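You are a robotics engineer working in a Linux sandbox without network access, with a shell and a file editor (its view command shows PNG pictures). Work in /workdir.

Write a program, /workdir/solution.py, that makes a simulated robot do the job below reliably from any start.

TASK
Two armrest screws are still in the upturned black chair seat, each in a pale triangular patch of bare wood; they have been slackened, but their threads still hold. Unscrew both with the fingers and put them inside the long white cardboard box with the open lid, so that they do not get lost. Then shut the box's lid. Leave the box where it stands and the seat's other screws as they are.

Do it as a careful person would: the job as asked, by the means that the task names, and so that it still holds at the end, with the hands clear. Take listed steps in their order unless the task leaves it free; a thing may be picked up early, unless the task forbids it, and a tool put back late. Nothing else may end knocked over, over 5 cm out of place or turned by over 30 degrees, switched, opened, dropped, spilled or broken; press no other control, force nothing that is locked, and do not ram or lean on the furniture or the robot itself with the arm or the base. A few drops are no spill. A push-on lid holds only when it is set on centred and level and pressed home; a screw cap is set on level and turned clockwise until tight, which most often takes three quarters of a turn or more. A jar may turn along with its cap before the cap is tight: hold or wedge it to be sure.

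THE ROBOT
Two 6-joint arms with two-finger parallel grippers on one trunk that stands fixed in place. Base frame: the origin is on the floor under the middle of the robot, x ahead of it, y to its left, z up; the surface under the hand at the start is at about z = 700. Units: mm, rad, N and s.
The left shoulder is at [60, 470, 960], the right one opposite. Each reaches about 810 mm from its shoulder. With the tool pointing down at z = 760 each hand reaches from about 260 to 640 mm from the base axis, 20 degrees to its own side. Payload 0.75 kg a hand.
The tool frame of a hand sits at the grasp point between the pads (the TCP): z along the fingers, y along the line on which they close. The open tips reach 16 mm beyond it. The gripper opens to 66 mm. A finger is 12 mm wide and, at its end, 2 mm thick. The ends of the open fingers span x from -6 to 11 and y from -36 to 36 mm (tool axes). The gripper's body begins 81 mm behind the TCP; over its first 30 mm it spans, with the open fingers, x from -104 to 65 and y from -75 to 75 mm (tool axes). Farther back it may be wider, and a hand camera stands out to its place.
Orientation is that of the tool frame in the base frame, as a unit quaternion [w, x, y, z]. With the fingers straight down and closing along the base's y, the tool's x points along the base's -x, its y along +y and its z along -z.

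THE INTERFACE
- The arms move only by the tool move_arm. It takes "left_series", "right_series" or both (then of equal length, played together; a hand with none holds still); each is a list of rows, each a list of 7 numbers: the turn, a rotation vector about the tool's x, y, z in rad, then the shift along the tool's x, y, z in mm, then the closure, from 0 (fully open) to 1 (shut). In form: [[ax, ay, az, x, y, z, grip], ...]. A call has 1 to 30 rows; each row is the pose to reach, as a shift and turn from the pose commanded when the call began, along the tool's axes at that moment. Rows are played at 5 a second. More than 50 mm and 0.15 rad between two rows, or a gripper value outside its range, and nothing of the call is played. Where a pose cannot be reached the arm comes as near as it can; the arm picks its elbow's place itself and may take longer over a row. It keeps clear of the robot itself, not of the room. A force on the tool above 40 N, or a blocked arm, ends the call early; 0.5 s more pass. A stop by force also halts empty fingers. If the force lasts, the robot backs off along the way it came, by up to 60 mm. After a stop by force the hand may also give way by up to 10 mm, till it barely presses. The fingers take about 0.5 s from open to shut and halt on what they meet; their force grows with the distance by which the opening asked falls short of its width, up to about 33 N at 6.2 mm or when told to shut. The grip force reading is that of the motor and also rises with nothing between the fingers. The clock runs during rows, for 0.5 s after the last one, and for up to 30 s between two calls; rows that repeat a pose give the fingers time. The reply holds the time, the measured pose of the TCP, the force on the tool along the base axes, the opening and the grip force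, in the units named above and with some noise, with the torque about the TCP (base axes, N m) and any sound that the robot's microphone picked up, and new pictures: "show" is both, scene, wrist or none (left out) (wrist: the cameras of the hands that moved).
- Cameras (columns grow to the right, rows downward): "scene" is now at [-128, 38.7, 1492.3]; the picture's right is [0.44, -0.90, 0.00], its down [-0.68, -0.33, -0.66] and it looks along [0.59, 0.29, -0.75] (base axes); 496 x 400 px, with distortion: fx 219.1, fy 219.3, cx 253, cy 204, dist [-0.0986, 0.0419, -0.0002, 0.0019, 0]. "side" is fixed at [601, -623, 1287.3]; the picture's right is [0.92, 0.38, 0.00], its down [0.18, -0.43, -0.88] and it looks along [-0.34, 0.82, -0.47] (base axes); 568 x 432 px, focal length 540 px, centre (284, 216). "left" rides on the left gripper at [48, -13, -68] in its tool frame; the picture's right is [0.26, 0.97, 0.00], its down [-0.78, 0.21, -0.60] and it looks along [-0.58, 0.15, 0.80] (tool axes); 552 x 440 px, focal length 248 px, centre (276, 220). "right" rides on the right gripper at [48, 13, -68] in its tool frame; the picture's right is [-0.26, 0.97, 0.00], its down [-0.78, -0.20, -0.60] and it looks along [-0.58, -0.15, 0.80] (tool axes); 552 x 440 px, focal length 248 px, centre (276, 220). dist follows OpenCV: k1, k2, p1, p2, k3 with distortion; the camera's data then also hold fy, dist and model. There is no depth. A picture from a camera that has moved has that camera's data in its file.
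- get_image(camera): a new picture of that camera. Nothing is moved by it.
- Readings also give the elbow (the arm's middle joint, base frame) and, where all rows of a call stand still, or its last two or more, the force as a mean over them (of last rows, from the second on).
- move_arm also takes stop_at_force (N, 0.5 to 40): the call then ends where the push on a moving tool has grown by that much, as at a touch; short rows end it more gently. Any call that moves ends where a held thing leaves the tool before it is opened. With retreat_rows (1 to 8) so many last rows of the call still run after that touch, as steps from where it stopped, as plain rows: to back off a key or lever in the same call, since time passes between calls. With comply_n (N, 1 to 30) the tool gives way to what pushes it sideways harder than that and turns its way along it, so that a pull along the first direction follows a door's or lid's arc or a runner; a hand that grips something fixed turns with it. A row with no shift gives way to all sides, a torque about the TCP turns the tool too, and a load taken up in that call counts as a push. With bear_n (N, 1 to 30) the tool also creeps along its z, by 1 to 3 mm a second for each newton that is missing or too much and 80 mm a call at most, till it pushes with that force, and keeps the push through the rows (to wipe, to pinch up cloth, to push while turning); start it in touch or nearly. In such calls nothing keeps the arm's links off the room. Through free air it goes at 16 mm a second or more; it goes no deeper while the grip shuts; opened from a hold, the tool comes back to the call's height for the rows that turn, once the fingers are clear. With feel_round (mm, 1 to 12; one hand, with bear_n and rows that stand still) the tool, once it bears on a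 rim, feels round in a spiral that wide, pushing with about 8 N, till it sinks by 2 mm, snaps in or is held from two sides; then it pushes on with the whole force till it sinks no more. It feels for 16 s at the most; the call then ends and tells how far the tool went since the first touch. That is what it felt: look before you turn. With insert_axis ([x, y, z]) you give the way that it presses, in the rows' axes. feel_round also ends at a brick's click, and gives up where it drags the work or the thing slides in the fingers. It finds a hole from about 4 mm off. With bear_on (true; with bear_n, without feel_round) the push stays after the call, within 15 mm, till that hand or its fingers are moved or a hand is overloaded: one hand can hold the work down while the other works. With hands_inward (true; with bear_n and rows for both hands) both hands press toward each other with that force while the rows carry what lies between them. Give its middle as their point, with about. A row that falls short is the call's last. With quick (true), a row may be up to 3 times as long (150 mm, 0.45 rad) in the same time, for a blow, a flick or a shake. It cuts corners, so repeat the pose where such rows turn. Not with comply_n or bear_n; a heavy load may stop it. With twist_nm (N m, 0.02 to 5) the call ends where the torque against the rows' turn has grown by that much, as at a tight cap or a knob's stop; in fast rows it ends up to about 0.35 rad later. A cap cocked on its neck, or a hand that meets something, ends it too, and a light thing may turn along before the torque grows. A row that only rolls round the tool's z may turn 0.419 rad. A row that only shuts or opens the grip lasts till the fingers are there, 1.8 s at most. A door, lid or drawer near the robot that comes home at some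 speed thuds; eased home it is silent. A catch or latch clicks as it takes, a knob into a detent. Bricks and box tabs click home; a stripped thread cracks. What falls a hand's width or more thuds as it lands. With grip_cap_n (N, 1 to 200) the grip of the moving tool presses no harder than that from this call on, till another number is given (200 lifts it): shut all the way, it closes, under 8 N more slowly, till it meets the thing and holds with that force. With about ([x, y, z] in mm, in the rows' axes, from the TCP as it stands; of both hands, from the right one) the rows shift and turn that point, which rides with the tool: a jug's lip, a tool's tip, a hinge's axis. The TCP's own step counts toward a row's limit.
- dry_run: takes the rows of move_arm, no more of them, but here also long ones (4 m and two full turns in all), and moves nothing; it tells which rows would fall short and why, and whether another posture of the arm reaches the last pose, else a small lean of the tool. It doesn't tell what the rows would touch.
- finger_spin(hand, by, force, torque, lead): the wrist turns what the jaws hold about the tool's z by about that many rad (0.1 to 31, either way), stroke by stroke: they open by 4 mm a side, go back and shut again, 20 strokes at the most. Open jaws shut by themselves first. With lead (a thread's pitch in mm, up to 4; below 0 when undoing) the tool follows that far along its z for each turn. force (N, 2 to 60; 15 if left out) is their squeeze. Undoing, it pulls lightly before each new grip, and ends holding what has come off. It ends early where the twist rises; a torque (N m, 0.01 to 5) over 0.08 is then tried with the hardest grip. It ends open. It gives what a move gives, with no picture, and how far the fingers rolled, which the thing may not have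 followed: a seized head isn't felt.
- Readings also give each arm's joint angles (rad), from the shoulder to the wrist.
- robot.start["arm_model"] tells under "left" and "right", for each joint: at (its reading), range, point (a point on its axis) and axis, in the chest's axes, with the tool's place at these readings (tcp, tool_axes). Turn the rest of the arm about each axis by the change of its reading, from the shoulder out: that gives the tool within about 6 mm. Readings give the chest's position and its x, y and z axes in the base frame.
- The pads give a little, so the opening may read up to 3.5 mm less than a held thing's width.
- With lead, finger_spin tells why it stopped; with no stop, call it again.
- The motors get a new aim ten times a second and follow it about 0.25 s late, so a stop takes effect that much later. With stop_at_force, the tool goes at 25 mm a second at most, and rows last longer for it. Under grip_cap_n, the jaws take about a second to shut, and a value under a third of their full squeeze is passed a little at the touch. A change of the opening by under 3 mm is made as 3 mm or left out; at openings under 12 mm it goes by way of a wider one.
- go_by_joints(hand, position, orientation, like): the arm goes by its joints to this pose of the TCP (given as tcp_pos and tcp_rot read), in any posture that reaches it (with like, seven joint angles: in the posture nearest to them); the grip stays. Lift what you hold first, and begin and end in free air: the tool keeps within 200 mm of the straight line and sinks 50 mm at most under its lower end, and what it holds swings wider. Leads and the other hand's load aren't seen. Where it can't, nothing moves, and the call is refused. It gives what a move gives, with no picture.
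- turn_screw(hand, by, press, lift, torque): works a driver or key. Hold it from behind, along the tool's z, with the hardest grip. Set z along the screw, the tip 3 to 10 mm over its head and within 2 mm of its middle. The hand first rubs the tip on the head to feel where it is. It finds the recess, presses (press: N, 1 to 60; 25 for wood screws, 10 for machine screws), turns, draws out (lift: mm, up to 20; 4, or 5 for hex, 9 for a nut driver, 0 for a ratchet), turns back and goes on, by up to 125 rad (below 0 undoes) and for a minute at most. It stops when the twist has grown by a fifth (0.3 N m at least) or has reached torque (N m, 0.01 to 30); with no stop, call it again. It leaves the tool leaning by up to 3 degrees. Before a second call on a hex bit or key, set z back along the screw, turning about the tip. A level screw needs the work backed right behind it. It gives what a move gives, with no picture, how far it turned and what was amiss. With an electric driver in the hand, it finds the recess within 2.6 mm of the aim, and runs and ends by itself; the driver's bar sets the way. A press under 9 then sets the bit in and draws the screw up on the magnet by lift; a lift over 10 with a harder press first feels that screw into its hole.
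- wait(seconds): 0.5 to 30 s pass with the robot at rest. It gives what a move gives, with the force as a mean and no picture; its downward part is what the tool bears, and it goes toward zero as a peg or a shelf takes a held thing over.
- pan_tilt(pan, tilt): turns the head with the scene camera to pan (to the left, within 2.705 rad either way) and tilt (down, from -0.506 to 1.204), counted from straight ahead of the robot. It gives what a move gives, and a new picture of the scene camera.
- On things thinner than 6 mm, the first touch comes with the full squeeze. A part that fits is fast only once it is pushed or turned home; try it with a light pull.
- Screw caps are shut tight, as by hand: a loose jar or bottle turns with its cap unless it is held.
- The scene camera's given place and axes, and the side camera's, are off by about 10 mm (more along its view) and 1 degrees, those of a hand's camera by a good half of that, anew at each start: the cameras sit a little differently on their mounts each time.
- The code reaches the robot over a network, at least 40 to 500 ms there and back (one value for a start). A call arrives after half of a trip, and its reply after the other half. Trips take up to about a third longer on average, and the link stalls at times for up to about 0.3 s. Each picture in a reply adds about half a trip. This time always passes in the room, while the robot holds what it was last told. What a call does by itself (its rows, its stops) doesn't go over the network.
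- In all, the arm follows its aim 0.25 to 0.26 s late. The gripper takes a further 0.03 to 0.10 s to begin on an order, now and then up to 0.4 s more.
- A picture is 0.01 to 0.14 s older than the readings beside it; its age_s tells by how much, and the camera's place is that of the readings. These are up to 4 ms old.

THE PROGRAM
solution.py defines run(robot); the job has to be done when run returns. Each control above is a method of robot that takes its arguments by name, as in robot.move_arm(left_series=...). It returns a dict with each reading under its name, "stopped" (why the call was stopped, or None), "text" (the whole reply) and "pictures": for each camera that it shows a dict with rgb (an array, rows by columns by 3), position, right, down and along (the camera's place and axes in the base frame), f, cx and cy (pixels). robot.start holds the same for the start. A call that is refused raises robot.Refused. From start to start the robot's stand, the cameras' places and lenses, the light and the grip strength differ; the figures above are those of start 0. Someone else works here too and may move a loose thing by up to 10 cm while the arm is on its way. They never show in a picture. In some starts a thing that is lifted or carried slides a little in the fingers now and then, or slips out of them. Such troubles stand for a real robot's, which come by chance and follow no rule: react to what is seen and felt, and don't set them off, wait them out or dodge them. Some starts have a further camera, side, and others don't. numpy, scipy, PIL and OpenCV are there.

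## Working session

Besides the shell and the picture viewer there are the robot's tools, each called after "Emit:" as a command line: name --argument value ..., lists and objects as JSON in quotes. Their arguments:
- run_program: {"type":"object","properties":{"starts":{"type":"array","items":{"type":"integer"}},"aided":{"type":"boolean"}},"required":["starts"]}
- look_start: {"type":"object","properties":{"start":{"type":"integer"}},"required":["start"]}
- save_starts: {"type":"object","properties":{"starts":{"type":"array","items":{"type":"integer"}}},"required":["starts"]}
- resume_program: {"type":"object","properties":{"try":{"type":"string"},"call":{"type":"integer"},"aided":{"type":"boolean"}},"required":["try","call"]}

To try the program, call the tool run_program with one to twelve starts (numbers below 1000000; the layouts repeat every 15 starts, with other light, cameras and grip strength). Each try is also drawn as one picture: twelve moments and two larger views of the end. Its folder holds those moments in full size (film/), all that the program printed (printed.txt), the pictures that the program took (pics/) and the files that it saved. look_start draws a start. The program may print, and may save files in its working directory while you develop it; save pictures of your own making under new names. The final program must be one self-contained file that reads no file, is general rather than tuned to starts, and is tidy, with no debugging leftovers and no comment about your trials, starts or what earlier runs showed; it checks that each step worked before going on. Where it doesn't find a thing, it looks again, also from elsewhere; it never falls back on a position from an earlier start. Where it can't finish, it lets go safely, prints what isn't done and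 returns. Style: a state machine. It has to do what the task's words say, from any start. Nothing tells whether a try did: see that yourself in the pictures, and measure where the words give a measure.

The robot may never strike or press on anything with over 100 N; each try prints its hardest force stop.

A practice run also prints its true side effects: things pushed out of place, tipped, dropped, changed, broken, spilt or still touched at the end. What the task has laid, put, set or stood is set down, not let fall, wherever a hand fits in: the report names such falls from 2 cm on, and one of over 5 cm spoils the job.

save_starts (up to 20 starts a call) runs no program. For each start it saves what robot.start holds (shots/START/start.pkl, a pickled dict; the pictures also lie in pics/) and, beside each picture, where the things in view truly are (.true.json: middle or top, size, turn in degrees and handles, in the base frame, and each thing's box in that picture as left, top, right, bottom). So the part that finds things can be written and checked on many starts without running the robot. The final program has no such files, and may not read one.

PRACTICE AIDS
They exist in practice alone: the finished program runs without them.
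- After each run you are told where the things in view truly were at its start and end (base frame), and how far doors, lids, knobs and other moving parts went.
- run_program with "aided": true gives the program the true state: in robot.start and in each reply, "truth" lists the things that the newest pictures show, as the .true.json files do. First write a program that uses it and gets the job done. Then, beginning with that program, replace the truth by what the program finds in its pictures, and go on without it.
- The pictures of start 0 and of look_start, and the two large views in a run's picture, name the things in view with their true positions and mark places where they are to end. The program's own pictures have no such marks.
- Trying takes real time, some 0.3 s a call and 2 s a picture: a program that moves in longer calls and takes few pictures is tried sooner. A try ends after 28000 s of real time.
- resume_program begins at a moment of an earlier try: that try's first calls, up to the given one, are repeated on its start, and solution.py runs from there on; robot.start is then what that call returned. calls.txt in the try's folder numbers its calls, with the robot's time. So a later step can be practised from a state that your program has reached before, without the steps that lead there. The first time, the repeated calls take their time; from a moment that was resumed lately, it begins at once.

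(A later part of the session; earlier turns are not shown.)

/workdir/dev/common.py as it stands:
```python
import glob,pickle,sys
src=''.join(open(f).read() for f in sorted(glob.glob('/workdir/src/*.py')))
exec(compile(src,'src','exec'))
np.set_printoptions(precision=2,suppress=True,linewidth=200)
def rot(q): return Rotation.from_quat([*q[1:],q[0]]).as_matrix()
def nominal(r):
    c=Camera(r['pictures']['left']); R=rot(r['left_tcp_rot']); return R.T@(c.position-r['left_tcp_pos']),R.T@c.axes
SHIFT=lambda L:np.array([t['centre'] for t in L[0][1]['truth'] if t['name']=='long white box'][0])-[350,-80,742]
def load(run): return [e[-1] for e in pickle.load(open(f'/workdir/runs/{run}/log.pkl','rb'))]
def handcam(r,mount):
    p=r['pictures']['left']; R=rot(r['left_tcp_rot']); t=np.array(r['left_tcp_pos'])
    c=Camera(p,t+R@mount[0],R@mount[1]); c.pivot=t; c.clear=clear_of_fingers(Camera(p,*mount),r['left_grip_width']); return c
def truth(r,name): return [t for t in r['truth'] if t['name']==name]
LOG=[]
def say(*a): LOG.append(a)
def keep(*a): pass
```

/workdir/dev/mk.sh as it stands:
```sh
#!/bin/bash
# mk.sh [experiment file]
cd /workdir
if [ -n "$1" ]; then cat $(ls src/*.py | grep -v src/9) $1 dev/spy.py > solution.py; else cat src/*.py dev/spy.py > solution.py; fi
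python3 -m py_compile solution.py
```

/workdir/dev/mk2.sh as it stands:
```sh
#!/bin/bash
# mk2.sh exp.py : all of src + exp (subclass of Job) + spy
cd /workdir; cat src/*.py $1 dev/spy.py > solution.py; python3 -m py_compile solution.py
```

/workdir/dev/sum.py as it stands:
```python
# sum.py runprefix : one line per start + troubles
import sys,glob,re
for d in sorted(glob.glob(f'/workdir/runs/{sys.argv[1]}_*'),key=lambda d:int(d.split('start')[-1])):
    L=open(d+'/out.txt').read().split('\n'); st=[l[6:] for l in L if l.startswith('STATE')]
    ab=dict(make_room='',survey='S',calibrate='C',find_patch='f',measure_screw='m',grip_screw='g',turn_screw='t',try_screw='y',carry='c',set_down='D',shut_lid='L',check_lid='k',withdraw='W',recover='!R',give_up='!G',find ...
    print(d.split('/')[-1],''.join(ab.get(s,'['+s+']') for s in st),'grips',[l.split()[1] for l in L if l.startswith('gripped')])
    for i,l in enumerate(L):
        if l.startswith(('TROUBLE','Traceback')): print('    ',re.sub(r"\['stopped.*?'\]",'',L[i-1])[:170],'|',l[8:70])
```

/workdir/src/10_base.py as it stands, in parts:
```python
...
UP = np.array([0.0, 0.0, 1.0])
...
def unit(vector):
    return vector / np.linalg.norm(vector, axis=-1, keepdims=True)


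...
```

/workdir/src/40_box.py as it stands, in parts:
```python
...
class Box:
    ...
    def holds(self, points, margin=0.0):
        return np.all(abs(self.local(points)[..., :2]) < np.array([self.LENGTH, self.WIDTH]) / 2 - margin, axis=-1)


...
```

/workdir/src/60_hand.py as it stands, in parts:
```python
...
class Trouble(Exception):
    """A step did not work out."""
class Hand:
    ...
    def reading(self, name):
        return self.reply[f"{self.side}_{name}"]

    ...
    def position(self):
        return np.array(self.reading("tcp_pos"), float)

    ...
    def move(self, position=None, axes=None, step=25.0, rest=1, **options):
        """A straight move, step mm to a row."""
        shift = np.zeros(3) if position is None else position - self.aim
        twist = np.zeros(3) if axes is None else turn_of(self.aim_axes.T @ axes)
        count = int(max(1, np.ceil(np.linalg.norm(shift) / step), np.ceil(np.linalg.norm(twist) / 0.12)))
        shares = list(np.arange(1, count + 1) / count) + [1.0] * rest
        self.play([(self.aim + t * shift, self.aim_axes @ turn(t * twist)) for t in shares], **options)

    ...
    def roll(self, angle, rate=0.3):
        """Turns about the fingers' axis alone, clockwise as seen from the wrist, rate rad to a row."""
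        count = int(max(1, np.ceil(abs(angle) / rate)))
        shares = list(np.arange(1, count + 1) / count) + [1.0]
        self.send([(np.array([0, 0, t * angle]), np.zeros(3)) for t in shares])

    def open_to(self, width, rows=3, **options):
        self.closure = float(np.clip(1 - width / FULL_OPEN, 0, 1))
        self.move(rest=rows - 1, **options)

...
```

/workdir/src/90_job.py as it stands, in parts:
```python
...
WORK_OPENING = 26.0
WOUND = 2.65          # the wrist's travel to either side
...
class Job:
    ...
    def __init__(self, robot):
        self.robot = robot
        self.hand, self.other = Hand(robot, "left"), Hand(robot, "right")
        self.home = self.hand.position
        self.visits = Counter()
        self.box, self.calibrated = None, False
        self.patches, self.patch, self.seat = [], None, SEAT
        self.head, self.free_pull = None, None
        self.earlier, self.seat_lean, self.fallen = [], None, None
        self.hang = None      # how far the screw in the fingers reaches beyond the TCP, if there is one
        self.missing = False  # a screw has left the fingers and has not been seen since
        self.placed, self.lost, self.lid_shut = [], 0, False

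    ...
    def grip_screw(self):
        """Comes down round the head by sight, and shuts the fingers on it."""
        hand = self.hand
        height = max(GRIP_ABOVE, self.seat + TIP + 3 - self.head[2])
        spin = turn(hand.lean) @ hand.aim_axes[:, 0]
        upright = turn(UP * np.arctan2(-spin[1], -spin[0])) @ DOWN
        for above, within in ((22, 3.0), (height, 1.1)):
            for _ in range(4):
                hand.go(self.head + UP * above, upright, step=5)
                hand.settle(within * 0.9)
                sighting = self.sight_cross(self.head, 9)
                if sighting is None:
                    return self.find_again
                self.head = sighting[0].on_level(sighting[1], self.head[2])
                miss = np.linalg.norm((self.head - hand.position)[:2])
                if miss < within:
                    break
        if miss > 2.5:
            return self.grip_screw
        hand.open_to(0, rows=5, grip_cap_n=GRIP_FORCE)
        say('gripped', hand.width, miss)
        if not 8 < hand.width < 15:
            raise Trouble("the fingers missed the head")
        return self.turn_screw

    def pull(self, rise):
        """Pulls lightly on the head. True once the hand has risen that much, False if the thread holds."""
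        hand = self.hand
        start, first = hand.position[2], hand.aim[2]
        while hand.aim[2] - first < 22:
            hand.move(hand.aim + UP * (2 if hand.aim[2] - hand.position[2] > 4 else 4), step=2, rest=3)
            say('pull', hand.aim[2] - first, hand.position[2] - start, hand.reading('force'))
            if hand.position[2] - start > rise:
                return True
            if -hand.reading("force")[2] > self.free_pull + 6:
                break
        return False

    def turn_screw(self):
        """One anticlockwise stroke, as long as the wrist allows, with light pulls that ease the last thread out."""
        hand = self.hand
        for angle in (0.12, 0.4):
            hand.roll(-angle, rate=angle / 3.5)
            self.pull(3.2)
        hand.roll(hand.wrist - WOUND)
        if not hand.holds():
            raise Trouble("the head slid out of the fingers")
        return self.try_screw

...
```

```bash
cd /workdir && for d in runs/028_*; do awk -v d=$d '/STATE turn_screw/{f=1; s=""} /STATE carry/{if(f) print d": "s; f=0} f&&/screw\[/{ match($0,/w[0-9.]+/); w=substr($0,RSTART,RLENGTH); n=split($0,a,"screw\\["); split(a[n],b,"\\), \\("); best=""; for(i in b){ t=b[i]; gsub(/[\(\)\]]/,"",t); split(t,c,", "); if(c[3]>762||c[4]+0>0) if(c[3]>740) best=c[3]"/"c[4]+0 } s=s" "substr($3,1,1)best":"w }' $d/out.txt; done | cut -c1-250
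```

```text
runs/028_start37:  m:w12.5 m765/4:w12.5 m767/4:w12.5 r767/4:w12.5 m768/4:w12.5 m770/4:w12.5 r771/5:w12.5 m772/5:w12.5 m774/5:w12.5 m776/5:w12.5 m799/5:w12.5 r800/6:w12.5
runs/028_start37:  m:w12.2 m763/0:w12.2 m764/1:w12.2 m766/1:w12.2 m768/1:w12.2 m769/1:w12.2 m771/1:w12.2 r772/1:w12.2 m774/1:w12.2 m775/1:w12.2 m777/1:w12.2 m801/1:w12.2 r802/3:w12.2
runs/028_start38:  m:w12.5 m765/1:w12.5 m766/1:w12.5 r767/2:w12.5 m768/2:w12.5 m770/2:w12.5 r771/7:w11.0 m772/7:w11.0 m774/7:w11.0 m797/7:w11.0 r798/8:w11.0
runs/028_start38:  m:w12.2 m765/0:w11.2 m766/0:w11.2 r766/1:w11.0 m768/1:w11.0 m770/1:w11.0 r771/1:w11.0 m773/1:w11.0 m775/1:w11.0 m797/1:w11.0 r797/3:w11.0
runs/028_start42:  r:w12.5 m:w12.5 m764/1:w12.5 m767/3:w12.5 r769/3:w12.5 m771/2:w12.5 m773/2:w12.5 r774/3:w12.5 m775/3:w12.5 m777/3:w12.5 m779/3:w12.5 m802/3:w12.5 r803/4:w12.5
runs/028_start42:  r763/0:w10.9 m765/0:w10.9 m766/0:w10.9 r767/1:w10.9 m769/0:w10.9 m772/0:w10.9 r773/1:w10.9 m775/1:w10.9 m777/1:w10.9 m800/1:w10.9 r801/2:w10.9
runs/028_start43:  r:w12.6 m763/0:w12.6 m765/0:w12.6 m767/0:w12.6 r767/1:w12.6 m769/0:w12.6 m770/0:w12.6 m773/0:w12.6 r773/1:w12.6 m774/2:w12.6 m776/1:w12.6 m778/1:w12.6 m801/2:w12.6 r802/2:w12.6
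runs/028_start43:  m763/1:w10.9 m764/2:w10.9 m764/1:w10.9 m766/1:w10.9 r767/1:w10.9 m768/1:w10.9 m769/1:w10.9 m771/2:w10.9 r773/0:w10.9 m774/0:w10.9 m775/0:w10.9 m777/0:w10.9 m801/0:w10.9 r803/2:w10.9
runs/028_start44:  r:w12.5 m:w12.5 m764/0:w12.5 m765/0:w12.5 m766/1:w12.5 r767/3:w12.5 m768/3:w12.5 m770/3:w12.5 m772/3:w12.5 r773/2:w12.5 m775/2:w12.5 m776/2:w12.5 m800/3:w12.5 r801/6:w12.5
runs/028_start44:  r763/0:w11.0 m763/1:w11.0 m764/0:w11.0 m766/3:w11.0 r767/4:w11.0 m769/4:w11.0 m772/4:w11.0 r773/2:w11.0 m776/2:w11.0 m778/2:w11.0 m800/2:w11.0 r802/5:w11.0
runs/028_start45:  m763/1:w10.9 m765/4:w10.9 m767/5:w10.9 r767/5:w10.9 m770/5:w10.9 m771/5:w10.9 r772/4:w10.9 m773/4:w10.9 m774/4:w10.9 m777/4:w10.9 m799/4:w10.9 r801/5:w10.9
runs/028_start45:  m:w11.2 m763/1:w11.2 m764/5:w10.9 m765/9:w10.9 r766/9:w10.9 m767/10:w10.9 m769/9:w10.9 m771/9:w10.9 r771/9:w10.9 m772/9:w10.9 m773/8:w10.9 m776/8:w10.9 m798/8:w10.9 r800/11:w10.9
runs/028_start46:  m:w12.2 m765/7:w12.2 m766/8:w12.2 r766/8:w12.2 m767/8:w12.2 m769/9:w12.2 m770/9:w12.2 r772/10:w12.2 m774/10:w12.2 m775/10:w12.2 m777/10:w12.2 m802/10:w12.2 r803/11:w12.2
runs/028_start46:  r763/0:w12.2 m763/0:w12.2 m765/1:w12.2 m767/1:w12.2 r768/2:w12.2 m769/2:w12.2 m771/2:w12.2 r772/1:w12.2 m775/1:w12.2 m777/1:w12.2 m800/1:w12.2 r801/3:w12.2
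runs/028_start47:  m:w12.5 m765/4:w12.5 r766/3:w12.5 m769/3:w12.5 r770/5:w12.5 m773/5:w12.5 m774/5:w12.5 m797/5:w12.5 r799/7:w12.5
runs/028_start47:  m763/1:w11.0 m765/1:w11.0 m766/1:w11.0 r767/1:w11.0 m768/1:w11.0 m771/1:w11.0 r772/1:w11.0 m774/1:w11.0 m775/1:w11.0 m797/1:w11.0 r799/3:w11.0
```

```bash
cd /workdir && cat > dev/skew.py <<'E'
# tilt of the screw in the fingers and lateral drift at the end of the pulls
import sys; sys.path.insert(0,'/workdir/dev')
from common import *
import re
for run in sys.argv[1:]:
  T=[];D=[]
  for d in sorted(glob.glob(f'/workdir/runs/{run}_*')):
    L=pickle.load(open(d+'/log.pkl','rb'))
    lines=open(d+'/out.txt').read().split('\n')
    for i,l in enumerate(lines):
        if l.startswith('STATE turn_screw'):
            a=int(re.match(r' *#(\d+)',lines[i+1]).group(1))-1
            j=next(k for k in range(i,len(lines)) if lines[k].startswith(('STATE try','TROUBLE')))
            b=int(re.match(r' *#(\d+)',lines[j-1]).group(1))
            p0=np.array(L[a][2]['left_tcp_pos']); ps=np.array([L[k][2]['left_tcp_pos'] for k in range(a,b+1)])-p0
            low=ps[ps[:,2]<6]
            S=truth(L[b][2],'armrest screw'); s=min(S,key=lambda t:np.linalg.norm(np.array(t['centre'])[:2]-p0[:2]))
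            T.append(s['tilt']); D.append(low[np.argmax(np.linalg.norm(low[:,:2],axis=1)),:2])
  D=np.array(D); print(run,'tilt',sorted(T),'mean',np.mean(T).round(1)); print('   drift mean',D.mean(0),'rms',np.sqrt((D**2).sum(1).mean()).round(2),'max',np.linalg.norm(D,axis=1).max().round(1))
E
python3 dev/skew.py 027 028
python3 - <<'E'
p='/workdir/src/90_job.py'; s=open(p).read()
old=s[s.index('    def pull(self, rise):'):s.index('    def turn_screw(self):')]
new='''    def pull(self, rise):
        """Pulls lightly on the head, straight up from where it was gripped.
        True once the hand has risen that much, False if the thread holds."""
        hand = self.hand
        start, first = hand.position[2], hand.aim[2]
        while hand.aim[2] - first < 22:
            inward = np.clip(self.gripped_at - hand.position, -1.5, 1.5) * [1, 1, 0]
            hand.move(hand.aim + inward + UP * (2 if hand.aim[2] - hand.position[2] > 4 else 4), step=2.5, rest=3)
            say('pull', hand.aim[2] - first, hand.position[2] - start, hand.reading('force'))
            if hand.position[2] - start > rise:
                return True
            if -hand.reading("force")[2] > self.free_pull + 6:
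                break
        return False

'''
s=s.replace(old,new)
s=s.replace('''            raise Trouble("the fingers missed the head")
''','''            raise Trouble("the fingers missed the head")
        self.gripped_at = hand.position
''')
s=s.replace("self.head, self.free_pull = None, None","self.head, self.free_pull, self.gripped_at = None, None, None")
open(p,'w').write(s)
E
dev/mk.sh
```

```text
027 tilt [1, 1, 1, 1, 1, 1, 1, 1, 2, 2, 2, 2, 2, 2, 2, 2, 3, 3, 4, 4, 5, 6, 7, 16] mean 3.0
   drift mean [-2.96  1.84] rms 3.71 max 4.9
028 tilt [0, 1, 1, 1, 1, 1, 1, 2, 2, 3, 4, 5, 5, 7, 9, 10] mean 3.3
   drift mean [-2.72  1.57] rms 3.3 max 4.5
```

Emit:
run_program --starts '[38,37,42,43,44,45,46,47]' --aided true

```text
start 38: the program ran to its end; ended at 299 s after 149 calls; force stops 0; side effects: none; picture: runs/029_start38/film.png
truly, at the start (base frame, mm): chair seat middle [513.0, 296.0, 728.0], turned -90.0 degrees; long white box lid middle [400.0, 79.0, 814.0], turned to 150.0 degrees (shut 0.0, open 150.0); armrest screw middle [337.0, 245.0, 762.0], turned -90.0 degrees; armrest screw middle [337.0, 360.0, 762.0], turned -90.0 degrees; long white box middle [400.0, -30.0, 742.0], turned 0.0 degrees; plate screw middle [443.0, 210.0, 750.0], turned -90.0 degrees; corner screw middle [350.0, 126.0, 750.0], turned -90.0 degrees; plate screw middle [443.0, 415.0, 750.0], turned -90.0 degrees; plate screw middle [585.0, 210.0, 750.0], turned -90.0 degrees
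truly, at the end (base frame, mm): chair seat middle [512.0, 296.0, 728.0], turned -90.0 degrees; long white box lid middle [400.0, -32.0, 785.0], turned to -0.0 degrees (shut 0.0, open 150.0); corner screw middle [349.0, 126.0, 750.0], turned -90.0 degrees; plate screw middle [443.0, 415.0, 750.0], turned -90.0 degrees
truly, parts that move: long white box lid turns from 0 (shut) to 150 (open) degrees: 150 at the start, -0 to 150 on the way, -0 at the end; tilt lock lever slides from 0 (shut) to 20 (open) mm: 0 at the start, 0 to 0 on the way, 0 at the end

start 37: the program ran to its end; ended at 225 s after 130 calls; force stops 0; side effects: none; picture: runs/029_start37/film.png
truly, at the start (base frame, mm): chair seat middle [513.0, 346.0, 728.0], turned -90.0 degrees; long white box lid middle [400.0, 129.0, 814.0], turned to 150.0 degrees (shut 0.0, open 150.0); armrest screw middle [337.0, 410.0, 762.0], turned -90.0 degrees; long white box middle [400.0, 20.0, 742.0], turned 0.0 degrees; armrest screw middle [337.0, 295.0, 762.0], turned -90.0 degrees; plate screw middle [443.0, 465.0, 750.0], turned -90.0 degrees; plate screw middle [443.0, 260.0, 750.0], turned -90.0 degrees; corner screw middle [350.0, 176.0, 750.0], turned -90.0 degrees; plate screw middle [585.0, 465.0, 750.0], turned -90.0 degrees; plate screw middle [585.0, 260.0, 750.0], turned -90.0 degrees
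truly, at the end (base frame, mm): chair seat middle [512.0, 346.0, 728.0], turned -90.0 degrees; long white box lid middle [400.0, 18.0, 785.0], turned to -0.0 degrees (shut 0.0, open 150.0); plate screw middle [443.0, 465.0, 750.0], turned -90.0 degrees; corner screw middle [349.0, 176.0, 750.0], turned -90.0 degrees
truly, parts that move: long white box lid turns from 0 (shut) to 150 (open) degrees: 150 at the start, -0 to 150 on the way, -0 at the end; tilt lock lever slides from 0 (shut) to 20 (open) mm: 0 at the start, 0 to 0 on the way, 0 at the end

start 42: the program ran to its end; ended at 269 s after 135 calls; force stops 0; side effects: none; picture: runs/029_start42/film.png
truly, at the start (base frame, mm): chair seat middle [512.0, 296.0, 728.0], turned -90.0 degrees; long white box lid middle [400.0, 79.0, 814.0], turned to 150.0 degrees (shut 0.0, open 150.0); long white box middle [400.0, -30.0, 742.0], turned 0.0 degrees; corner screw middle [350.0, 126.0, 750.0], turned -90.0 degrees; armrest screw middle [337.0, 245.0, 762.0], turned -90.0 degrees; armrest screw middle [337.0, 360.0, 762.0], turned -90.0 degrees; plate screw middle [443.0, 210.0, 750.0], turned -90.0 degrees; plate screw middle [443.0, 415.0, 750.0], turned -90.0 degrees
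truly, at the end (base frame, mm): chair seat middle [512.0, 296.0, 728.0], turned -90.0 degrees; long white box lid middle [400.0, -32.0, 785.0], turned to -0.0 degrees (shut 0.0, open 150.0); corner screw middle [349.0, 126.0, 750.0], turned -90.0 degrees; plate screw middle [442.0, 415.0, 750.0], turned -90.0 degrees
truly, parts that move: long white box lid turns from 0 (shut) to 150 (open) degrees: 150 at the start, -0 to 150 on the way, -0 at the end; tilt lock lever slides from 0 (shut) to 20 (open) mm: 0 at the start, 0 to 0 on the way, 0 at the end

start 43: the program ran to its end; ended at 236 s after 136 calls; force stops 0; side effects: none; picture: runs/029_start43/film.png
truly, at the start (base frame, mm): chair seat middle [513.0, 296.0, 728.0], turned -90.0 degrees; long white box lid middle [400.0, 79.0, 814.0], turned to 150.0 degrees (shut 0.0, open 150.0); armrest screw middle [337.0, 245.0, 762.0], turned -90.0 degrees; long white box middle [400.0, -30.0, 742.0], turned 0.0 degrees; plate screw middle [443.0, 210.0, 750.0], turned -90.0 degrees; corner screw middle [350.0, 126.0, 750.0], turned -90.0 degrees; armrest screw middle [337.0, 360.0, 762.0], turned -90.0 degrees; plate screw middle [443.0, 415.0, 750.0], turned -90.0 degrees; plate screw middle [585.0, 210.0, 750.0], turned -90.0 degrees
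truly, at the end (base frame, mm): chair seat middle [513.0, 296.0, 728.0], turned -90.0 degrees; long white box lid middle [400.0, -32.0, 785.0], turned to -0.0 degrees (shut 0.0, open 150.0); plate screw middle [443.0, 210.0, 750.0], turned -90.0 degrees; corner screw middle [350.0, 126.0, 750.0], turned -90.0 degrees; plate screw middle [443.0, 415.0, 750.0], turned -90.0 degrees; long white box middle [400.0, -30.0, 742.0], turned 0.0 degrees
truly, parts that move: long white box lid turns from 0 (shut) to 150 (open) degrees: 150 at the start, -0 to 150 on the way, -0 at the end; tilt lock lever slides from 0 (shut) to 20 (open) mm: 0 at the start, 0 to 0 on the way, 0 at the end

start 44: the program ran to its end; ended at 245 s after 133 calls; force stops 0; side effects: none; picture: runs/029_start44/film.png
truly, at the start (base frame, mm): chair seat middle [513.0, 296.0, 728.0], turned -90.0 degrees; long white box lid middle [400.0, 79.0, 814.0], turned to 150.0 degrees (shut 0.0, open 150.0); armrest screw middle [337.0, 245.0, 762.0], turned -90.0 degrees; armrest screw middle [337.0, 360.0, 762.0], turned -90.0 degrees; plate screw middle [443.0, 210.0, 750.0], turned -90.0 degrees; plate screw middle [443.0, 415.0, 750.0], turned -90.0 degrees; plate screw middle [585.0, 210.0, 750.0], turned -90.0 degrees; plate screw middle [585.0, 415.0, 750.0], turned -90.0 degrees; long white box middle [400.0, -30.0, 742.0], turned 0.0 degrees
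truly, at the end (base frame, mm): chair seat middle [512.0, 296.0, 728.0], turned -90.0 degrees; long white box lid middle [400.0, -35.0, 785.0], turned to -0.0 degrees (shut 0.0, open 150.0); plate screw middle [443.0, 415.0, 750.0], turned -90.0 degrees; corner screw middle [350.0, 126.0, 750.0], turned -90.0 degrees; plate screw middle [585.0, 210.0, 750.0], turned -90.0 degrees; plate screw middle [585.0, 415.0, 750.0], turned -90.0 degrees; long white box middle [400.0, -33.0, 742.0], turned 0.0 degrees; armrest screw middle [330.0, -35.0, 714.0], turned -97.0 degrees
truly, parts that move: long white box lid turns from 0 (shut) to 150 (open) degrees: 150 at the start, -0 to 150 on the way, -0 at the end; tilt lock lever slides from 0 (shut) to 20 (open) mm: 0 at the start, 0 to 0 on the way, 0 at the end

start 45: the program ran to its end; ended at 236 s after 145 calls; force stops 0; side effects: none; picture: runs/029_start45/film.png
truly, at the start (base frame, mm): chair seat middle [463.0, 246.0, 728.0], turned -90.0 degrees; long white box lid middle [350.0, 29.0, 814.0], turned to 150.0 degrees (shut 0.0, open 150.0); armrest screw middle [287.0, 195.0, 762.0], turned -90.0 degrees; plate screw middle [393.0, 160.0, 750.0], turned -90.0 degrees; long white box middle [350.0, -80.0, 742.0], turned 0.0 degrees; corner screw middle [300.0, 76.0, 750.0], turned -90.0 degrees; armrest screw middle [287.0, 310.0, 762.0], turned -90.0 degrees; plate screw middle [393.0, 365.0, 750.0], turned -90.0 degrees; plate screw middle [535.0, 160.0, 750.0], turned -90.0 degrees
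truly, at the end (base frame, mm): chair seat middle [462.0, 246.0, 728.0], turned -90.0 degrees; long white box lid middle [350.0, -82.0, 785.0], turned to -0.0 degrees (shut 0.0, open 150.0); plate screw middle [392.0, 160.0, 750.0], turned -90.0 degrees; corner screw middle [299.0, 76.0, 750.0], turned -90.0 degrees; plate screw middle [392.0, 365.0, 750.0], turned -90.0 degrees; plate screw middle [534.0, 160.0, 750.0], turned -90.0 degrees; long white box middle [350.0, -80.0, 742.0], turned 0.0 degrees; armrest screw middle [263.0, -77.0, 714.0], turned -73.0 degrees; armrest screw middle [292.0, -83.0, 714.0], turned 113.0 degrees
truly, parts that move: long white box lid turns from 0 (shut) to 150 (open) degrees: 150 at the start, -0 to 150 on the way, -0 at the end; tilt lock lever slides from 0 (shut) to 20 (open) mm: 0 at the start, 0 to 0 on the way, 0 at the end

start 46: the program ran to its end; ended at 228 s after 132 calls; force stops 0; side effects: none; picture: runs/029_start46/film.png
truly, at the start (base frame, mm): chair seat middle [513.0, 346.0, 728.0], turned -90.0 degrees; long white box lid middle [400.0, 129.0, 814.0], turned to 150.0 degrees (shut 0.0, open 150.0); long white box middle [400.0, 20.0, 742.0], turned 0.0 degrees; armrest screw middle [337.0, 410.0, 762.0], turned -90.0 degrees; armrest screw middle [337.0, 295.0, 762.0], turned -90.0 degrees; plate screw middle [443.0, 260.0, 750.0], turned -90.0 degrees; plate screw middle [443.0, 465.0, 750.0], turned -90.0 degrees
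truly, at the end (base frame, mm): chair seat middle [513.0, 346.0, 728.0], turned -90.0 degrees; long white box lid middle [400.0, 18.0, 785.0], turned to -0.0 degrees (shut 0.0, open 150.0); plate screw middle [443.0, 465.0, 750.0], turned -90.0 degrees; corner screw middle [350.0, 176.0, 750.0], turned -90.0 degrees
truly, parts that move: long white box lid turns from 0 (shut) to 150 (open) degrees: 150 at the start, -0 to 150 on the way, -0 at the end; tilt lock lever slides from 0 (shut) to 20 (open) mm: 0 at the start, 0 to 0 on the way, 0 at the end

start 47: the program ran to its end; ended at 226 s after 137 calls; force stops 0; side effects: none; picture: runs/029_start47/film.png
truly, at the start (base frame, mm): chair seat middle [513.0, 296.0, 728.0], turned -90.0 degrees; long white box lid middle [400.0, 79.0, 814.0], turned to 150.0 degrees (shut 0.0, open 150.0); armrest screw middle [337.0, 245.0, 762.0], turned -90.0 degrees; long white box middle [400.0, -30.0, 742.0], turned 0.0 degrees; plate screw middle [443.0, 210.0, 750.0], turned -90.0 degrees; corner screw middle [350.0, 126.0, 750.0], turned -90.0 degrees; armrest screw middle [337.0, 360.0, 762.0], turned -90.0 degrees; plate screw middle [443.0, 415.0, 750.0], turned -90.0 degrees; plate screw middle [585.0, 210.0, 750.0], turned -90.0 degrees; plate screw middle [585.0, 415.0, 750.0], turned -90.0 degrees
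truly, at the end (base frame, mm): chair seat middle [513.0, 296.0, 728.0], turned -90.0 degrees; long white box lid middle [400.0, -32.0, 785.0], turned to -0.0 degrees (shut 0.0, open 150.0); corner screw middle [349.0, 126.0, 750.0], turned -90.0 degrees; plate screw middle [443.0, 415.0, 750.0], turned -90.0 degrees; plate screw middle [585.0, 210.0, 750.0], turned -90.0 degrees; long white box middle [400.0, -30.0, 742.0], turned 0.0 degrees; armrest screw middle [346.0, -30.0, 714.0], turned 71.0 degrees; armrest screw middle [321.0, -32.0, 714.0], turned -69.0 degrees; plate screw middle [585.0, 415.0, 750.0], turned -90.0 degrees
truly, parts that move: long white box lid turns from 0 (shut) to 150 (open) degrees: 150 at the start, -0 to 150 on the way, -0 at the end; tilt lock lever slides from 0 (shut) to 20 (open) mm: 0 at the start, 0 to 0 on the way, 0 at the end
```

```bash
cd /workdir && python3 dev/sum.py 029; cat runs/029_*/printed.txt; python3 dev/skew.py 029; sed -n '/STATE turn_screw/,/STATE carry/p' runs/029_start38/out.txt | cut -c1-150 | head -70
```

```text
029_start37 SCfmgtycDbfmgtycDbLkW grips ['12.5', '11.8']
029_start38 SCfmgtycDbfmgtycDbLkW grips ['12.5', '11.8']
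029_start42 SCfmgtycDbfmgtycDbLkW grips ['12.5', '11.3']
029_start43 SCfmgtycDbfmgtycDbLkW grips ['12.6', '11.2']
029_start44 SCfmgtycDbfmgtycDbLkW grips ['12.5', '12.2']
029_start45 SCfmgtycDbfmgtycDbLkW grips ['11.2', '11.2']
029_start46 SCfmgtycDbfmgtycDbLkW grips ['12.6', '12.2']
029_start47 SCfmgtycDbfmgtycDbLkW grips ['12.5', '11.0']
029 tilt [1, 1, 1, 1, 1, 1, 1, 2, 2, 3, 3, 3, 4, 5, 6, 8] mean 2.7
   drift mean [-2.41  1.07] rms 2.8 max 4.4
STATE turn_screw
  #37 70s roll<turn_screw l [337.7, 361.2, 777.4] F[ 5 -1 -1] w12.5 f24 q-2.54  
  #38 71s move<pull<turn_screw l [337.2, 360.9, 778.1] F[ 6 -1 -8] w12.5 f24 q-2.54  screw[(336, 360, 763, 0), (337, 245, 762, 0)]
pull 4.0 0.7000000000000455 [5.7, -1.0, -8.3]
  #39 73s move<pull<turn_screw l [336.0, 361.4, 780.7] F[  4   0 -10] w12.5 f24 q-2.54  screw[(335, 361, 765, 1), (337, 245, 762, 0)]
pull 8.0 3.300000000000068 [4.4, -0.2, -10.2]
  #40 75s roll<turn_screw l [335.3, 361.5, 781.1] F[ 5 -1 -9] w12.5 f24 q-2.14  screw[(334, 361, 766, 2), (337, 245, 762, 0)]
  #41 77s move<pull<turn_screw l [334.3, 360.7, 782.3] F[  2  -1 -10] w12.5 f24 q-2.14  screw[(334, 360, 767, 1), (337, 245, 762, 0)]
pull 2.0 1.1999999999999318 [2.2, -0.9, -9.8]
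  #42 79s move<pull<turn_screw l [334.5, 360.9, 783.8] F[ -2   1 -11] w12.5 f24 q-2.14  screw[(334, 360, 769, 2), (337, 245, 762, 0)]
pull 4.0 2.699999999999932 [-1.9, 0.9, -10.7]
  #43 81s move<pull<turn_screw l [335.8, 360.8, 785.3] F[ -2   1 -10] w12.5 f24 q-2.14  screw[(335, 360, 770, 2), (337, 245, 762, 0)]
pull 6.0 4.199999999999932 [-2.3, 0.8, -9.5]
  #44 85s roll<turn_screw l [337.3, 360.2, 786.8] F[ 2 -1 -6] w12.5 f23 q2.64  screw[(336, 360, 771, 1), (337, 245, 762, 0)]
STATE try_screw
  #45 87s move<pull<try_screw l [337.6, 360.5, 787.3] F[ -1   0 -11] w12.5 f24 q2.64  screw[(337, 360, 772, 1), (337, 245, 762, 0)]
pull 2.0 0.5 [-1.1, -0.2, -10.7]
  #46 89s move<pull<try_screw l [338.7, 360.1, 789.8] F[  4  -2 -10] w12.5 f24 q2.64  screw[(338, 360, 774, 1), (337, 245, 762, 0)]
pull 4.0 3.0 [3.7, -2.2, -10.0]
  #47 91s move<pull<try_screw l [339.4, 360.3, 793.1] F[  8  -4 -10] w12.5 f24 q2.64  screw[(339, 360, 778, 2), (337, 245, 762, 0)]
pull 6.0 6.300000000000068 [7.7, -3.9, -10.1]
  #48 93s move<try_screw l [334.1, 361.9, 815.5] F[ -1   1 -10] w12.5 f24 q2.64  screw[(333, 362, 800, 1), (337, 245, 762, 0)]
  #49 95s roll<wind_for<try_screw l [335.8, 361.7, 816.7] F[ 2 -2 -7] w12.5 f24 q0.97  screw[(336, 362, 802, 3), (337, 245, 762, 0)]
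STATE carry
STATE turn_screw
  #104 196s roll<turn_screw l [338.2, 246.1, 777.8] F[ 2 -2  1] w11.8 f24 q-2.56  screw[(336, 245, 762, 0)]
  #105 198s move<pull<turn_screw l [338.2, 246.4, 778.0] F[ 1 -1 -5] w11.0 f22 q-2.54  screw[(336, 245, 762, 1)]
pull 4.0 0.20000000000004547 [1.2, -0.6, -5.3]
  #106 200s move<pull<turn_screw l [338.3, 246.2, 779.1] F[10 -6 -8] w11.0 f22 q-2.53  screw[(336, 246, 763, 1)]
pull 8.0 1.3000000000000682 [9.6, -5.6, -8.4]
  #107 202s move<pull<turn_screw l [337.4, 246.7, 780.1] F[ 9 -6 -9] w11.0 f22 q-2.53  screw[(335, 246, 764, 1)]
pull 10.0 2.300000000000068 [8.9, -6.5, -8.8]
  #108 204s move<pull<turn_screw l [336.4, 246.7, 781.2] F[  7  -5 -10] w11.0 f23 q-2.53  screw[(335, 246, 765, 3)]
pull 12.0 3.400000000000091 [6.9, -5.3, -9.7]
  #109 206s roll<turn_screw l [335.1, 247.6, 782.0] F[ 1  0 -8] w11.0 f22 q-2.14  screw[(334, 247, 766, 8)]
  #110 208s move<pull<turn_screw l [334.7, 247.8, 782.9] F[-2  1 -8] w11.0 f22 q-2.13  screw[(333, 247, 767, 8)]
pull 2.0 0.8999999999999773 [-1.6, 0.7, -7.9]
  #111 210s move<pull<turn_screw l [335.6, 246.8, 784.5] F[-1  2 -7] w11.0 f22 q-2.13  screw[(334, 246, 768, 8)]
pull 4.0 2.5 [-1.0, 1.5, -7.1]
  #112 212s move<pull<turn_screw l [337.6, 245.3, 786.6] F[-3  2 -7] w11.0 f22 q-2.13  screw[(336, 244, 770, 8)]
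pull 6.0 4.600000000000023 [-3.4, 2.2, -6.9]
  #113 216s roll<turn_screw l [339.2, 243.3, 788.0] F[ 3 -3 -5] w11.0 f22 q2.65  screw[(338, 243, 772, 8)]
STATE try_screw
  #114 218s move<pull<try_screw l [339.2, 243.4, 789.1] F[10 -8 -8] w11.0 f22 q2.65  screw[(338, 243, 773, 8)]
pull 2.0 1.1000000000000227 [10.1, -8.1, -7.9]
  #115 220s move<pull<try_screw l [338.2, 244.2, 790.6] F[10 -7 -8] w11.0 f22 q2.65  screw[(337, 244, 775, 8)]
pull 4.0 2.6000000000000227 [9.7, -7.4, -7.7]
  #116 222s move<pull<try_screw l [337.6, 246.0, 792.8] F[ 9 -7 -8] w11.0 f22 q2.65  screw[(336, 246, 777, 8)]
pull 6.0 4.7999999999999545 [9.0, -7.4, -8.3]
  #117 223s move<try_screw l [334.6, 249.0, 815.8] F[ -2   1 -10] w11.0 f22 q2.65  screw[(334, 249, 799, 11)]
  #118 226s roll<wind_for<try_screw l [336.0, 249.3, 816.6] F[ 6 -5 -7] w11.0 f22 q0.96  screw[(335, 249, 800, 13)]
STATE carry
```

```bash
cd /workdir && cat > dev/e15.py <<'E'

class FF(Job):
    def pull(self, rise):
        hand = self.hand
        start, first = hand.position[2], hand.aim[2]
        out = unit((hand.position-hand.shoulder)*[1,1,0])
        while hand.aim[2] - first < 22:
            inward = np.clip(self.gripped_at - hand.position, -1.5, 1.5) * [1, 1, 0]
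            if hand.aim[2]-self.gripped_at[2] < 6: inward = inward + 2.0*out
            hand.move(hand.aim + inward + UP * (2 if hand.aim[2] - hand.position[2] > 4 else 4), step=2.5, rest=3)
            say('pull', hand.aim[2] - first, hand.position[2] - start, hand.reading('force'))
            if hand.position[2] - start > rise:
                return True
            if -hand.reading("force")[2] > self.free_pull + 6:
                break
        return False
    def shut_lid(self): return None
def run(robot): FF(robot).run()
E
dev/mk2.sh dev/e15.py
```

```text
(no output)
```

Emit:
run_program --starts '[38,37,42,44,45,46]' --aided true

```text
start 38: the program ran to its end; ended at 273 s after 143 calls; force stops 0; side effects: none; picture: runs/030_start38/film.png
truly, at the start (base frame, mm): chair seat middle [513.0, 296.0, 728.0], turned -90.0 degrees; long white box lid middle [400.0, 79.0, 814.0], turned to 150.0 degrees (shut 0.0, open 150.0); armrest screw middle [337.0, 245.0, 762.0], turned -90.0 degrees; armrest screw middle [337.0, 360.0, 762.0], turned -90.0 degrees; long white box middle [400.0, -30.0, 742.0], turned 0.0 degrees; plate screw middle [443.0, 210.0, 750.0], turned -90.0 degrees; corner screw middle [350.0, 126.0, 750.0], turned -90.0 degrees; plate screw middle [443.0, 415.0, 750.0], turned -90.0 degrees; plate screw middle [585.0, 210.0, 750.0], turned -90.0 degrees
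truly, at the end (base frame, mm): chair seat middle [512.0, 296.0, 728.0], turned -90.0 degrees; long white box lid middle [400.0, 79.0, 814.0], turned to 150.0 degrees (shut 0.0, open 150.0); armrest screw middle [321.0, -33.0, 714.0], turned -69.0 degrees; armrest screw middle [350.0, -24.0, 714.0], turned 106.0 degrees; long white box middle [400.0, -30.0, 742.0], turned 0.0 degrees
truly, parts that move: long white box lid turns from 0 (shut) to 150 (open) degrees: 150 at the start, 150 to 150 on the way, 150 at the end; tilt lock lever slides from 0 (shut) to 20 (open) mm: 0 at the start, 0 to 0 on the way, 0 at the end
Not done: the lid is not shut.

start 37: the program ran to its end; ended at 190 s after 114 calls; force stops 0; side effects: none; picture: runs/030_start37/film.png
truly, at the start (base frame, mm): chair seat middle [513.0, 346.0, 728.0], turned -90.0 degrees; long white box lid middle [400.0, 129.0, 814.0], turned to 150.0 degrees (shut 0.0, open 150.0); armrest screw middle [337.0, 410.0, 762.0], turned -90.0 degrees; long white box middle [400.0, 20.0, 742.0], turned 0.0 degrees; armrest screw middle [337.0, 295.0, 762.0], turned -90.0 degrees; plate screw middle [443.0, 465.0, 750.0], turned -90.0 degrees; plate screw middle [443.0, 260.0, 750.0], turned -90.0 degrees; corner screw middle [350.0, 176.0, 750.0], turned -90.0 degrees; plate screw middle [585.0, 465.0, 750.0], turned -90.0 degrees; plate screw middle [585.0, 260.0, 750.0], turned -90.0 degrees
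truly, at the end (base frame, mm): chair seat middle [512.0, 346.0, 728.0], turned -90.0 degrees; long white box lid middle [400.0, 129.0, 814.0], turned to 150.0 degrees (shut 0.0, open 150.0); armrest screw middle [355.0, 22.0, 714.0], turned 78.0 degrees; long white box middle [400.0, 20.0, 742.0], turned 0.0 degrees; armrest screw middle [393.0, 24.0, 714.0], turned 112.0 degrees
truly, parts that move: long white box lid turns from 0 (shut) to 150 (open) degrees: 150 at the start, 150 to 150 on the way, 150 at the end; tilt lock lever slides from 0 (shut) to 20 (open) mm: 0 at the start, 0 to 0 on the way, 0 at the end
Not done: the lid is not shut.

start 42: the program ran to its end; ended at 238 s after 124 calls; force stops 0; side effects: none; picture: runs/030_start42/film.png
truly, at the start (base frame, mm): chair seat middle [512.0, 296.0, 728.0], turned -90.0 degrees; long white box lid middle [400.0, 79.0, 814.0], turned to 150.0 degrees (shut 0.0, open 150.0); long white box middle [400.0, -30.0, 742.0], turned 0.0 degrees; corner screw middle [350.0, 126.0, 750.0], turned -90.0 degrees; armrest screw middle [337.0, 245.0, 762.0], turned -90.0 degrees; armrest screw middle [337.0, 360.0, 762.0], turned -90.0 degrees; plate screw middle [443.0, 210.0, 750.0], turned -90.0 degrees; plate screw middle [443.0, 415.0, 750.0], turned -90.0 degrees
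truly, at the end (base frame, mm): chair seat middle [512.0, 296.0, 728.0], turned -90.0 degrees; long white box lid middle [400.0, 79.0, 814.0], turned to 150.0 degrees (shut 0.0, open 150.0); armrest screw middle [322.0, -33.0, 714.0], turned -68.0 degrees; armrest screw middle [346.0, -33.0, 714.0], turned 106.0 degrees; long white box middle [400.0, -30.0, 742.0], turned 0.0 degrees; plate screw middle [584.0, 210.0, 750.0], turned -90.0 degrees; plate screw middle [442.0, 415.0, 750.0], turned -90.0 degrees
truly, parts that move: long white box lid turns from 0 (shut) to 150 (open) degrees: 150 at the start, 150 to 150 on the way, 150 at the end; tilt lock lever slides from 0 (shut) to 20 (open) mm: 0 at the start, 0 to 0 on the way, 0 at the end
Not done: the lid is not shut.

start 44: the program ran to its end; ended at 219 s after 124 calls; force stops 0; side effects: none; picture: runs/030_start44/film.png
truly, at the start (base frame, mm): chair seat middle [513.0, 296.0, 728.0], turned -90.0 degrees; long white box lid middle [400.0, 79.0, 814.0], turned to 150.0 degrees (shut 0.0, open 150.0); armrest screw middle [337.0, 245.0, 762.0], turned -90.0 degrees; armrest screw middle [337.0, 360.0, 762.0], turned -90.0 degrees; plate screw middle [443.0, 210.0, 750.0], turned -90.0 degrees; plate screw middle [443.0, 415.0, 750.0], turned -90.0 degrees; plate screw middle [585.0, 210.0, 750.0], turned -90.0 degrees; plate screw middle [585.0, 415.0, 750.0], turned -90.0 degrees; long white box middle [400.0, -30.0, 742.0], turned 0.0 degrees
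truly, at the end (base frame, mm): chair seat middle [512.0, 296.0, 728.0], turned -90.0 degrees; long white box lid middle [400.0, 79.0, 814.0], turned to 150.0 degrees (shut 0.0, open 150.0); armrest screw middle [328.0, -31.0, 714.0], turned -102.0 degrees; long white box middle [400.0, -30.0, 742.0], turned 0.0 degrees; armrest screw middle [362.0, -35.0, 714.0], turned 114.0 degrees; plate screw middle [585.0, 210.0, 750.0], turned -90.0 degrees
truly, parts that move: long white box lid turns from 0 (shut) to 150 (open) degrees: 150 at the start, 150 to 150 on the way, 150 at the end; tilt lock lever slides from 0 (shut) to 20 (open) mm: 0 at the start, 0 to 0 on the way, 0 at the end
Not done: the lid is not shut.

start 45: the program ran to its end; ended at 197 s after 127 calls; force stops 0; side effects: none; picture: runs/030_start45/film.png
truly, at the start (base frame, mm): chair seat middle [463.0, 246.0, 728.0], turned -90.0 degrees; long white box lid middle [350.0, 29.0, 814.0], turned to 150.0 degrees (shut 0.0, open 150.0); armrest screw middle [287.0, 195.0, 762.0], turned -90.0 degrees; plate screw middle [393.0, 160.0, 750.0], turned -90.0 degrees; long white box middle [350.0, -80.0, 742.0], turned 0.0 degrees; corner screw middle [300.0, 76.0, 750.0], turned -90.0 degrees; armrest screw middle [287.0, 310.0, 762.0], turned -90.0 degrees; plate screw middle [393.0, 365.0, 750.0], turned -90.0 degrees; plate screw middle [535.0, 160.0, 750.0], turned -90.0 degrees
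truly, at the end (base frame, mm): chair seat middle [462.0, 246.0, 728.0], turned -90.0 degrees; long white box lid middle [350.0, 29.0, 814.0], turned to 150.0 degrees (shut 0.0, open 150.0); armrest screw middle [293.0, -75.0, 714.0], turned 114.0 degrees; armrest screw middle [262.0, -78.0, 714.0], turned -74.0 degrees; long white box middle [350.0, -80.0, 742.0], turned 0.0 degrees; plate screw middle [392.0, 160.0, 750.0], turned -90.0 degrees; plate screw middle [534.0, 160.0, 750.0], turned -90.0 degrees; plate screw middle [392.0, 365.0, 750.0], turned -90.0 degrees
truly, parts that move: long white box lid turns from 0 (shut) to 150 (open) degrees: 150 at the start, 150 to 150 on the way, 150 at the end; tilt lock lever slides from 0 (shut) to 20 (open) mm: 0 at the start, 0 to 0 on the way, 0 at the end
Not done: the lid is not shut.

start 46: the program ran to its end; ended at 208 s after 128 calls; force stops 0; side effects: none; picture: runs/030_start46/film.png
truly, at the start (base frame, mm): chair seat middle [513.0, 346.0, 728.0], turned -90.0 degrees; long white box lid middle [400.0, 129.0, 814.0], turned to 150.0 degrees (shut 0.0, open 150.0); long white box middle [400.0, 20.0, 742.0], turned 0.0 degrees; armrest screw middle [337.0, 410.0, 762.0], turned -90.0 degrees; armrest screw middle [337.0, 295.0, 762.0], turned -90.0 degrees; plate screw middle [443.0, 260.0, 750.0], turned -90.0 degrees; plate screw middle [443.0, 465.0, 750.0], turned -90.0 degrees
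truly, at the end (base frame, mm): chair seat middle [513.0, 346.0, 728.0], turned -90.0 degrees; long white box lid middle [400.0, 129.0, 814.0], turned to 150.0 degrees (shut 0.0, open 150.0); armrest screw middle [347.0, 17.0, 714.0], turned 62.0 degrees; long white box middle [400.0, 20.0, 742.0], turned 0.0 degrees; armrest screw middle [379.0, 15.0, 714.0], turned 91.0 degrees; plate screw middle [443.0, 465.0, 750.0], turned -90.0 degrees
truly, parts that move: long white box lid turns from 0 (shut) to 150 (open) degrees: 150 at the start, 150 to 150 on the way, 150 at the end; tilt lock lever slides from 0 (shut) to 20 (open) mm: 0 at the start, 0 to 0 on the way, 0 at the end
Not done: the lid is not shut.
```

```bash
cd /workdir && python3 dev/sum.py 030; python3 dev/skew.py 030
```

```text
030_start37 SCfmgtycDbfmgtycDbL grips ['12.5', '10.9']
030_start38 SCfmgtycDbfmgtycDbL grips ['12.5', '11.8']
030_start42 SCfmgtycDbfmgtycDbL grips ['12.5', '10.9']
030_start44 SCfmgtycDbfmgtycDbL grips ['12.5', '11.8']
030_start45 SCfmgtycDbfmgtycDbL grips ['11.2', '11.2']
030_start46 SCfmgtycDbfmgtycDbL grips ['12.6', '12.2']
030 tilt [0, 1, 1, 1, 1, 1, 1, 1, 2, 3, 4, 10] mean 2.2
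   drift mean [-0.14 -0.28] rms 1.28 max 2.2
```

```bash
cd /workdir && for d in runs/030_*; do awk -v d=$d '/STATE turn_screw/{f=1; s=""} /STATE carry/{if(f) print substr(d,10)": "s; f=0} f&&/screw\[/{ match($0,/w[0-9.]+/); w=substr($0,RSTART+1,RLENGTH-1); n=split($0,a,"screw\\["); split(a[n],b,"\\), \\("); best=""; for(i in b){ t=b[i]; gsub(/[\(\)\]]/,"",t); split(t,c,", "); if(c[3]>762||c[4]+0>0) if(c[3]>740) best=c[3]-700"/"c[4]+0 } s=s" "substr($3,1,1)best":"w }' $d/out.txt; done | cut -c1-200 | grep -E "/([5-9]|1[0-9]):"; python3 - <<'E'
import pickle,glob,re
for d in sorted(glob.glob('/workdir/runs/030_*')):
    t=open(d+'/out.txt').read()
    for m in re.finditer(r'STATE turn_screw(.*?)STATE try',t,re.S):
        if re.search(r', (9|10)\)',m.group(1)): 
            i=m.start(); print(d); print('\n'.join(l[:140] for l in t[i-700:m.end()].split('\n')))
E
```

```text
start38:  m63/3:11.0 m64/4:11.0 m64/2:11.0 m65/2:11.0 m66/2:11.0 r67/2:11.0 m68/2:11.0 m69/2:11.0 m71/2:11.0 r71/10:11.0 m73/10:11.0 m75/10:11.0 m98/10:11.0 r99/12:11.0
start42:  m64/1:10.9 m65/1:10.9 m66/1:10.9 m68/1:10.9 r69/1:10.9 m70/1:10.9 m72/1:10.9 r72/4:10.9 m74/5:10.9 m77/5:10.9 m99/4:10.9 r100/6:10.9
/workdir/runs/030_start38
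.9] 0.7949008941650391
  #102 191s move<go<grip_screw l [338.7, 244.9, 779.4] F[ 0 -1  1] w26.2 f0 q-2.64  
  #103 192s settle<grip_screw l [338.2, 245.6, 779.3] F[ 1 -1  3] w26.2 f0 q-2.65  
  #104 194s settle<grip_screw l [338.7, 245.2, 779.2] F[ 2 -3  1] w26.2 f0 q-2.65  
  #105 196s settle<grip_screw l [338.5, 245.5, 779.0] F[ 2 -2  3] w26.2 f0 q-2.64  
  #106 197s settle<grip_screw l [337.6, 245.4, 778.7] F[ 3 -3  5] w26.2 f0 q-2.65  
  #107 199s move<look<sight_cross l [337.5, 245.5, 778.6] F[-1  1  2] w26.2 f0 q-2.65  
cross [337.  245.9 772.9] 0.7791123390197754
  #108 201s move<open_to<grip_screw l [337.7, 245.6, 778.5] F[-2  1  2] w11.8 f23 q-2.65  
gripped 11.8 0.6628945224424717
STATE turn_screw
  #109 203s roll<turn_screw l [338.0, 245.7, 778.4] F[ 3 -2  4] w12.0 f23 q-2.53  
  #110 205s move<pull<turn_screw l [338.1, 246.1, 778.8] F[ 0  0 -2] w11.0 f22 q-2.53  screw[(336, 246, 763, 3)]
pull 4.0 0.39999999999997726 [0.0, 0.1, -1.8]
  #111 207s move<pull<turn_screw l [338.1, 246.2, 780.1] F[ 0  2 -6] w11.0 f22 q-2.53  screw[(336, 246, 764, 4)]
pull 8.0 1.7000000000000455 [0.2, 1.6, -6.5]
  #112 209s move<pull<turn_screw l [337.3, 246.4, 780.2] F[ 0  2 -7] w11.0 f22 q-2.53  screw[(335, 246, 764, 2)]
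pull 10.0 1.8000000000000682 [-0.2, 2.2, -6.9]
  #113 211s move<pull<turn_screw l [337.4, 246.3, 781.5] F[ 0  1 -7] w11.0 f21 q-2.53  screw[(335, 246, 765, 2)]
pull 12.0 3.1000000000000227 [0.1, 1.1, -7.3]
  #114 212s move<pull<turn_screw l [336.2, 246.2, 782.4] F[ 0  0 -8] w11.0 f21 q-2.53  screw[(334, 246, 766, 2)]
pull 14.0 4.0 [0.4, 0.5, -8.4]
  #115 214s roll<turn_screw l [336.0, 245.2, 783.4] F[ 1  0 -5] w11.0 f22 q-2.13  screw[(334, 244, 767, 2)]
  #116 216s move<pull<turn_screw l [336.5, 245.3, 783.9] F[-2  0 -8] w11.0 f22 q-2.13  screw[(334, 244, 768, 2)]
pull 2.0 0.5 [-1.9, 0.3, -8.3]
  #117 218s move<pull<turn_screw l [336.7, 245.7, 785.5] F[-1  1 -9] w11.0 f21 q-2.13  screw[(334, 245, 769, 2)]
pull 4.0 2.1000000000000227 [-1.3, 0.8, -9.2]
  #118 220s move<pull<turn_screw l [337.8, 245.0, 787.1] F[ 0 -1 -9] w11.0 f21 q-2.13  screw[(336, 244, 771, 2)]
pull 6.0 3.7000000000000455 [0.5, -0.7, -9.0]
  #119 224s roll<turn_screw l [339.6, 245.1, 788.9] F[ 5 -4 -7] w11.0 f22 q2.65  screw[(339, 245, 771, 10)]
STATE try
```

```bash
cd /workdir && python3 - <<'E'
p='/workdir/src/90_job.py'; s=open(p).read()
old=s[s.index('    def pull(self, rise):'):s.index("            say('pull'")]
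new='''    def pull(self, rise):
        """Pulls lightly on the head. True once the hand has risen that much, False if the thread holds.
        Soft joints draw a rising hand toward the shoulder, so the aim leads outward and steers back to the grip."""
        hand = self.hand
        start, first = hand.position[2], hand.aim[2]
        outward = unit((hand.position - hand.shoulder) * [1, 1, 0])
        while hand.aim[2] - first < 22:
            lead = 2 * outward if hand.aim[2] - self.gripped_at[2] < 6 else 0
            back = np.clip(self.gripped_at - hand.position, -1.5, 1.5) * [1, 1, 0]
            higher = 2 if hand.aim[2] - hand.position[2] > 4 else 4
            hand.move(hand.aim + lead + back + UP * higher, step=2.5, rest=3)
'''
s=s.replace(old,new)
open(p,'w').write(s)
E
cat > dev/e16.py <<'E'

class Tight(Job):
    """first screws each screw in by some strokes, so that the undoing needs several"""
    todo=None
    def measure_screw(self):
        nxt=super().measure_screw()
        if nxt==self.grip_screw and self.todo is None or nxt==self.grip_screw and self.todo==-1:
            self.todo=2 if not self.placed else 1
            self.hand.roll(self.hand.wrist-WOUND)
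        return nxt
    def turn_screw(self):
        hand=self.hand
        if self.todo>0:
            self.todo-=1
            hand.roll(hand.wrist+WOUND,rate=0.15); hand.open_to(WORK_OPENING); hand.move(hand.aim+UP*22,step=8)
            self.head=self.head-UP
            if self.todo: hand.roll(hand.wrist-WOUND)
            say('TIGHTENED')
            return self.grip_screw
        return super().turn_screw()
    def carry(self):
        self.todo=-1
        return super().carry()
def run(robot): Tight(robot).run()
E
dev/mk2.sh dev/e16.py
```

```text
(no output)
```

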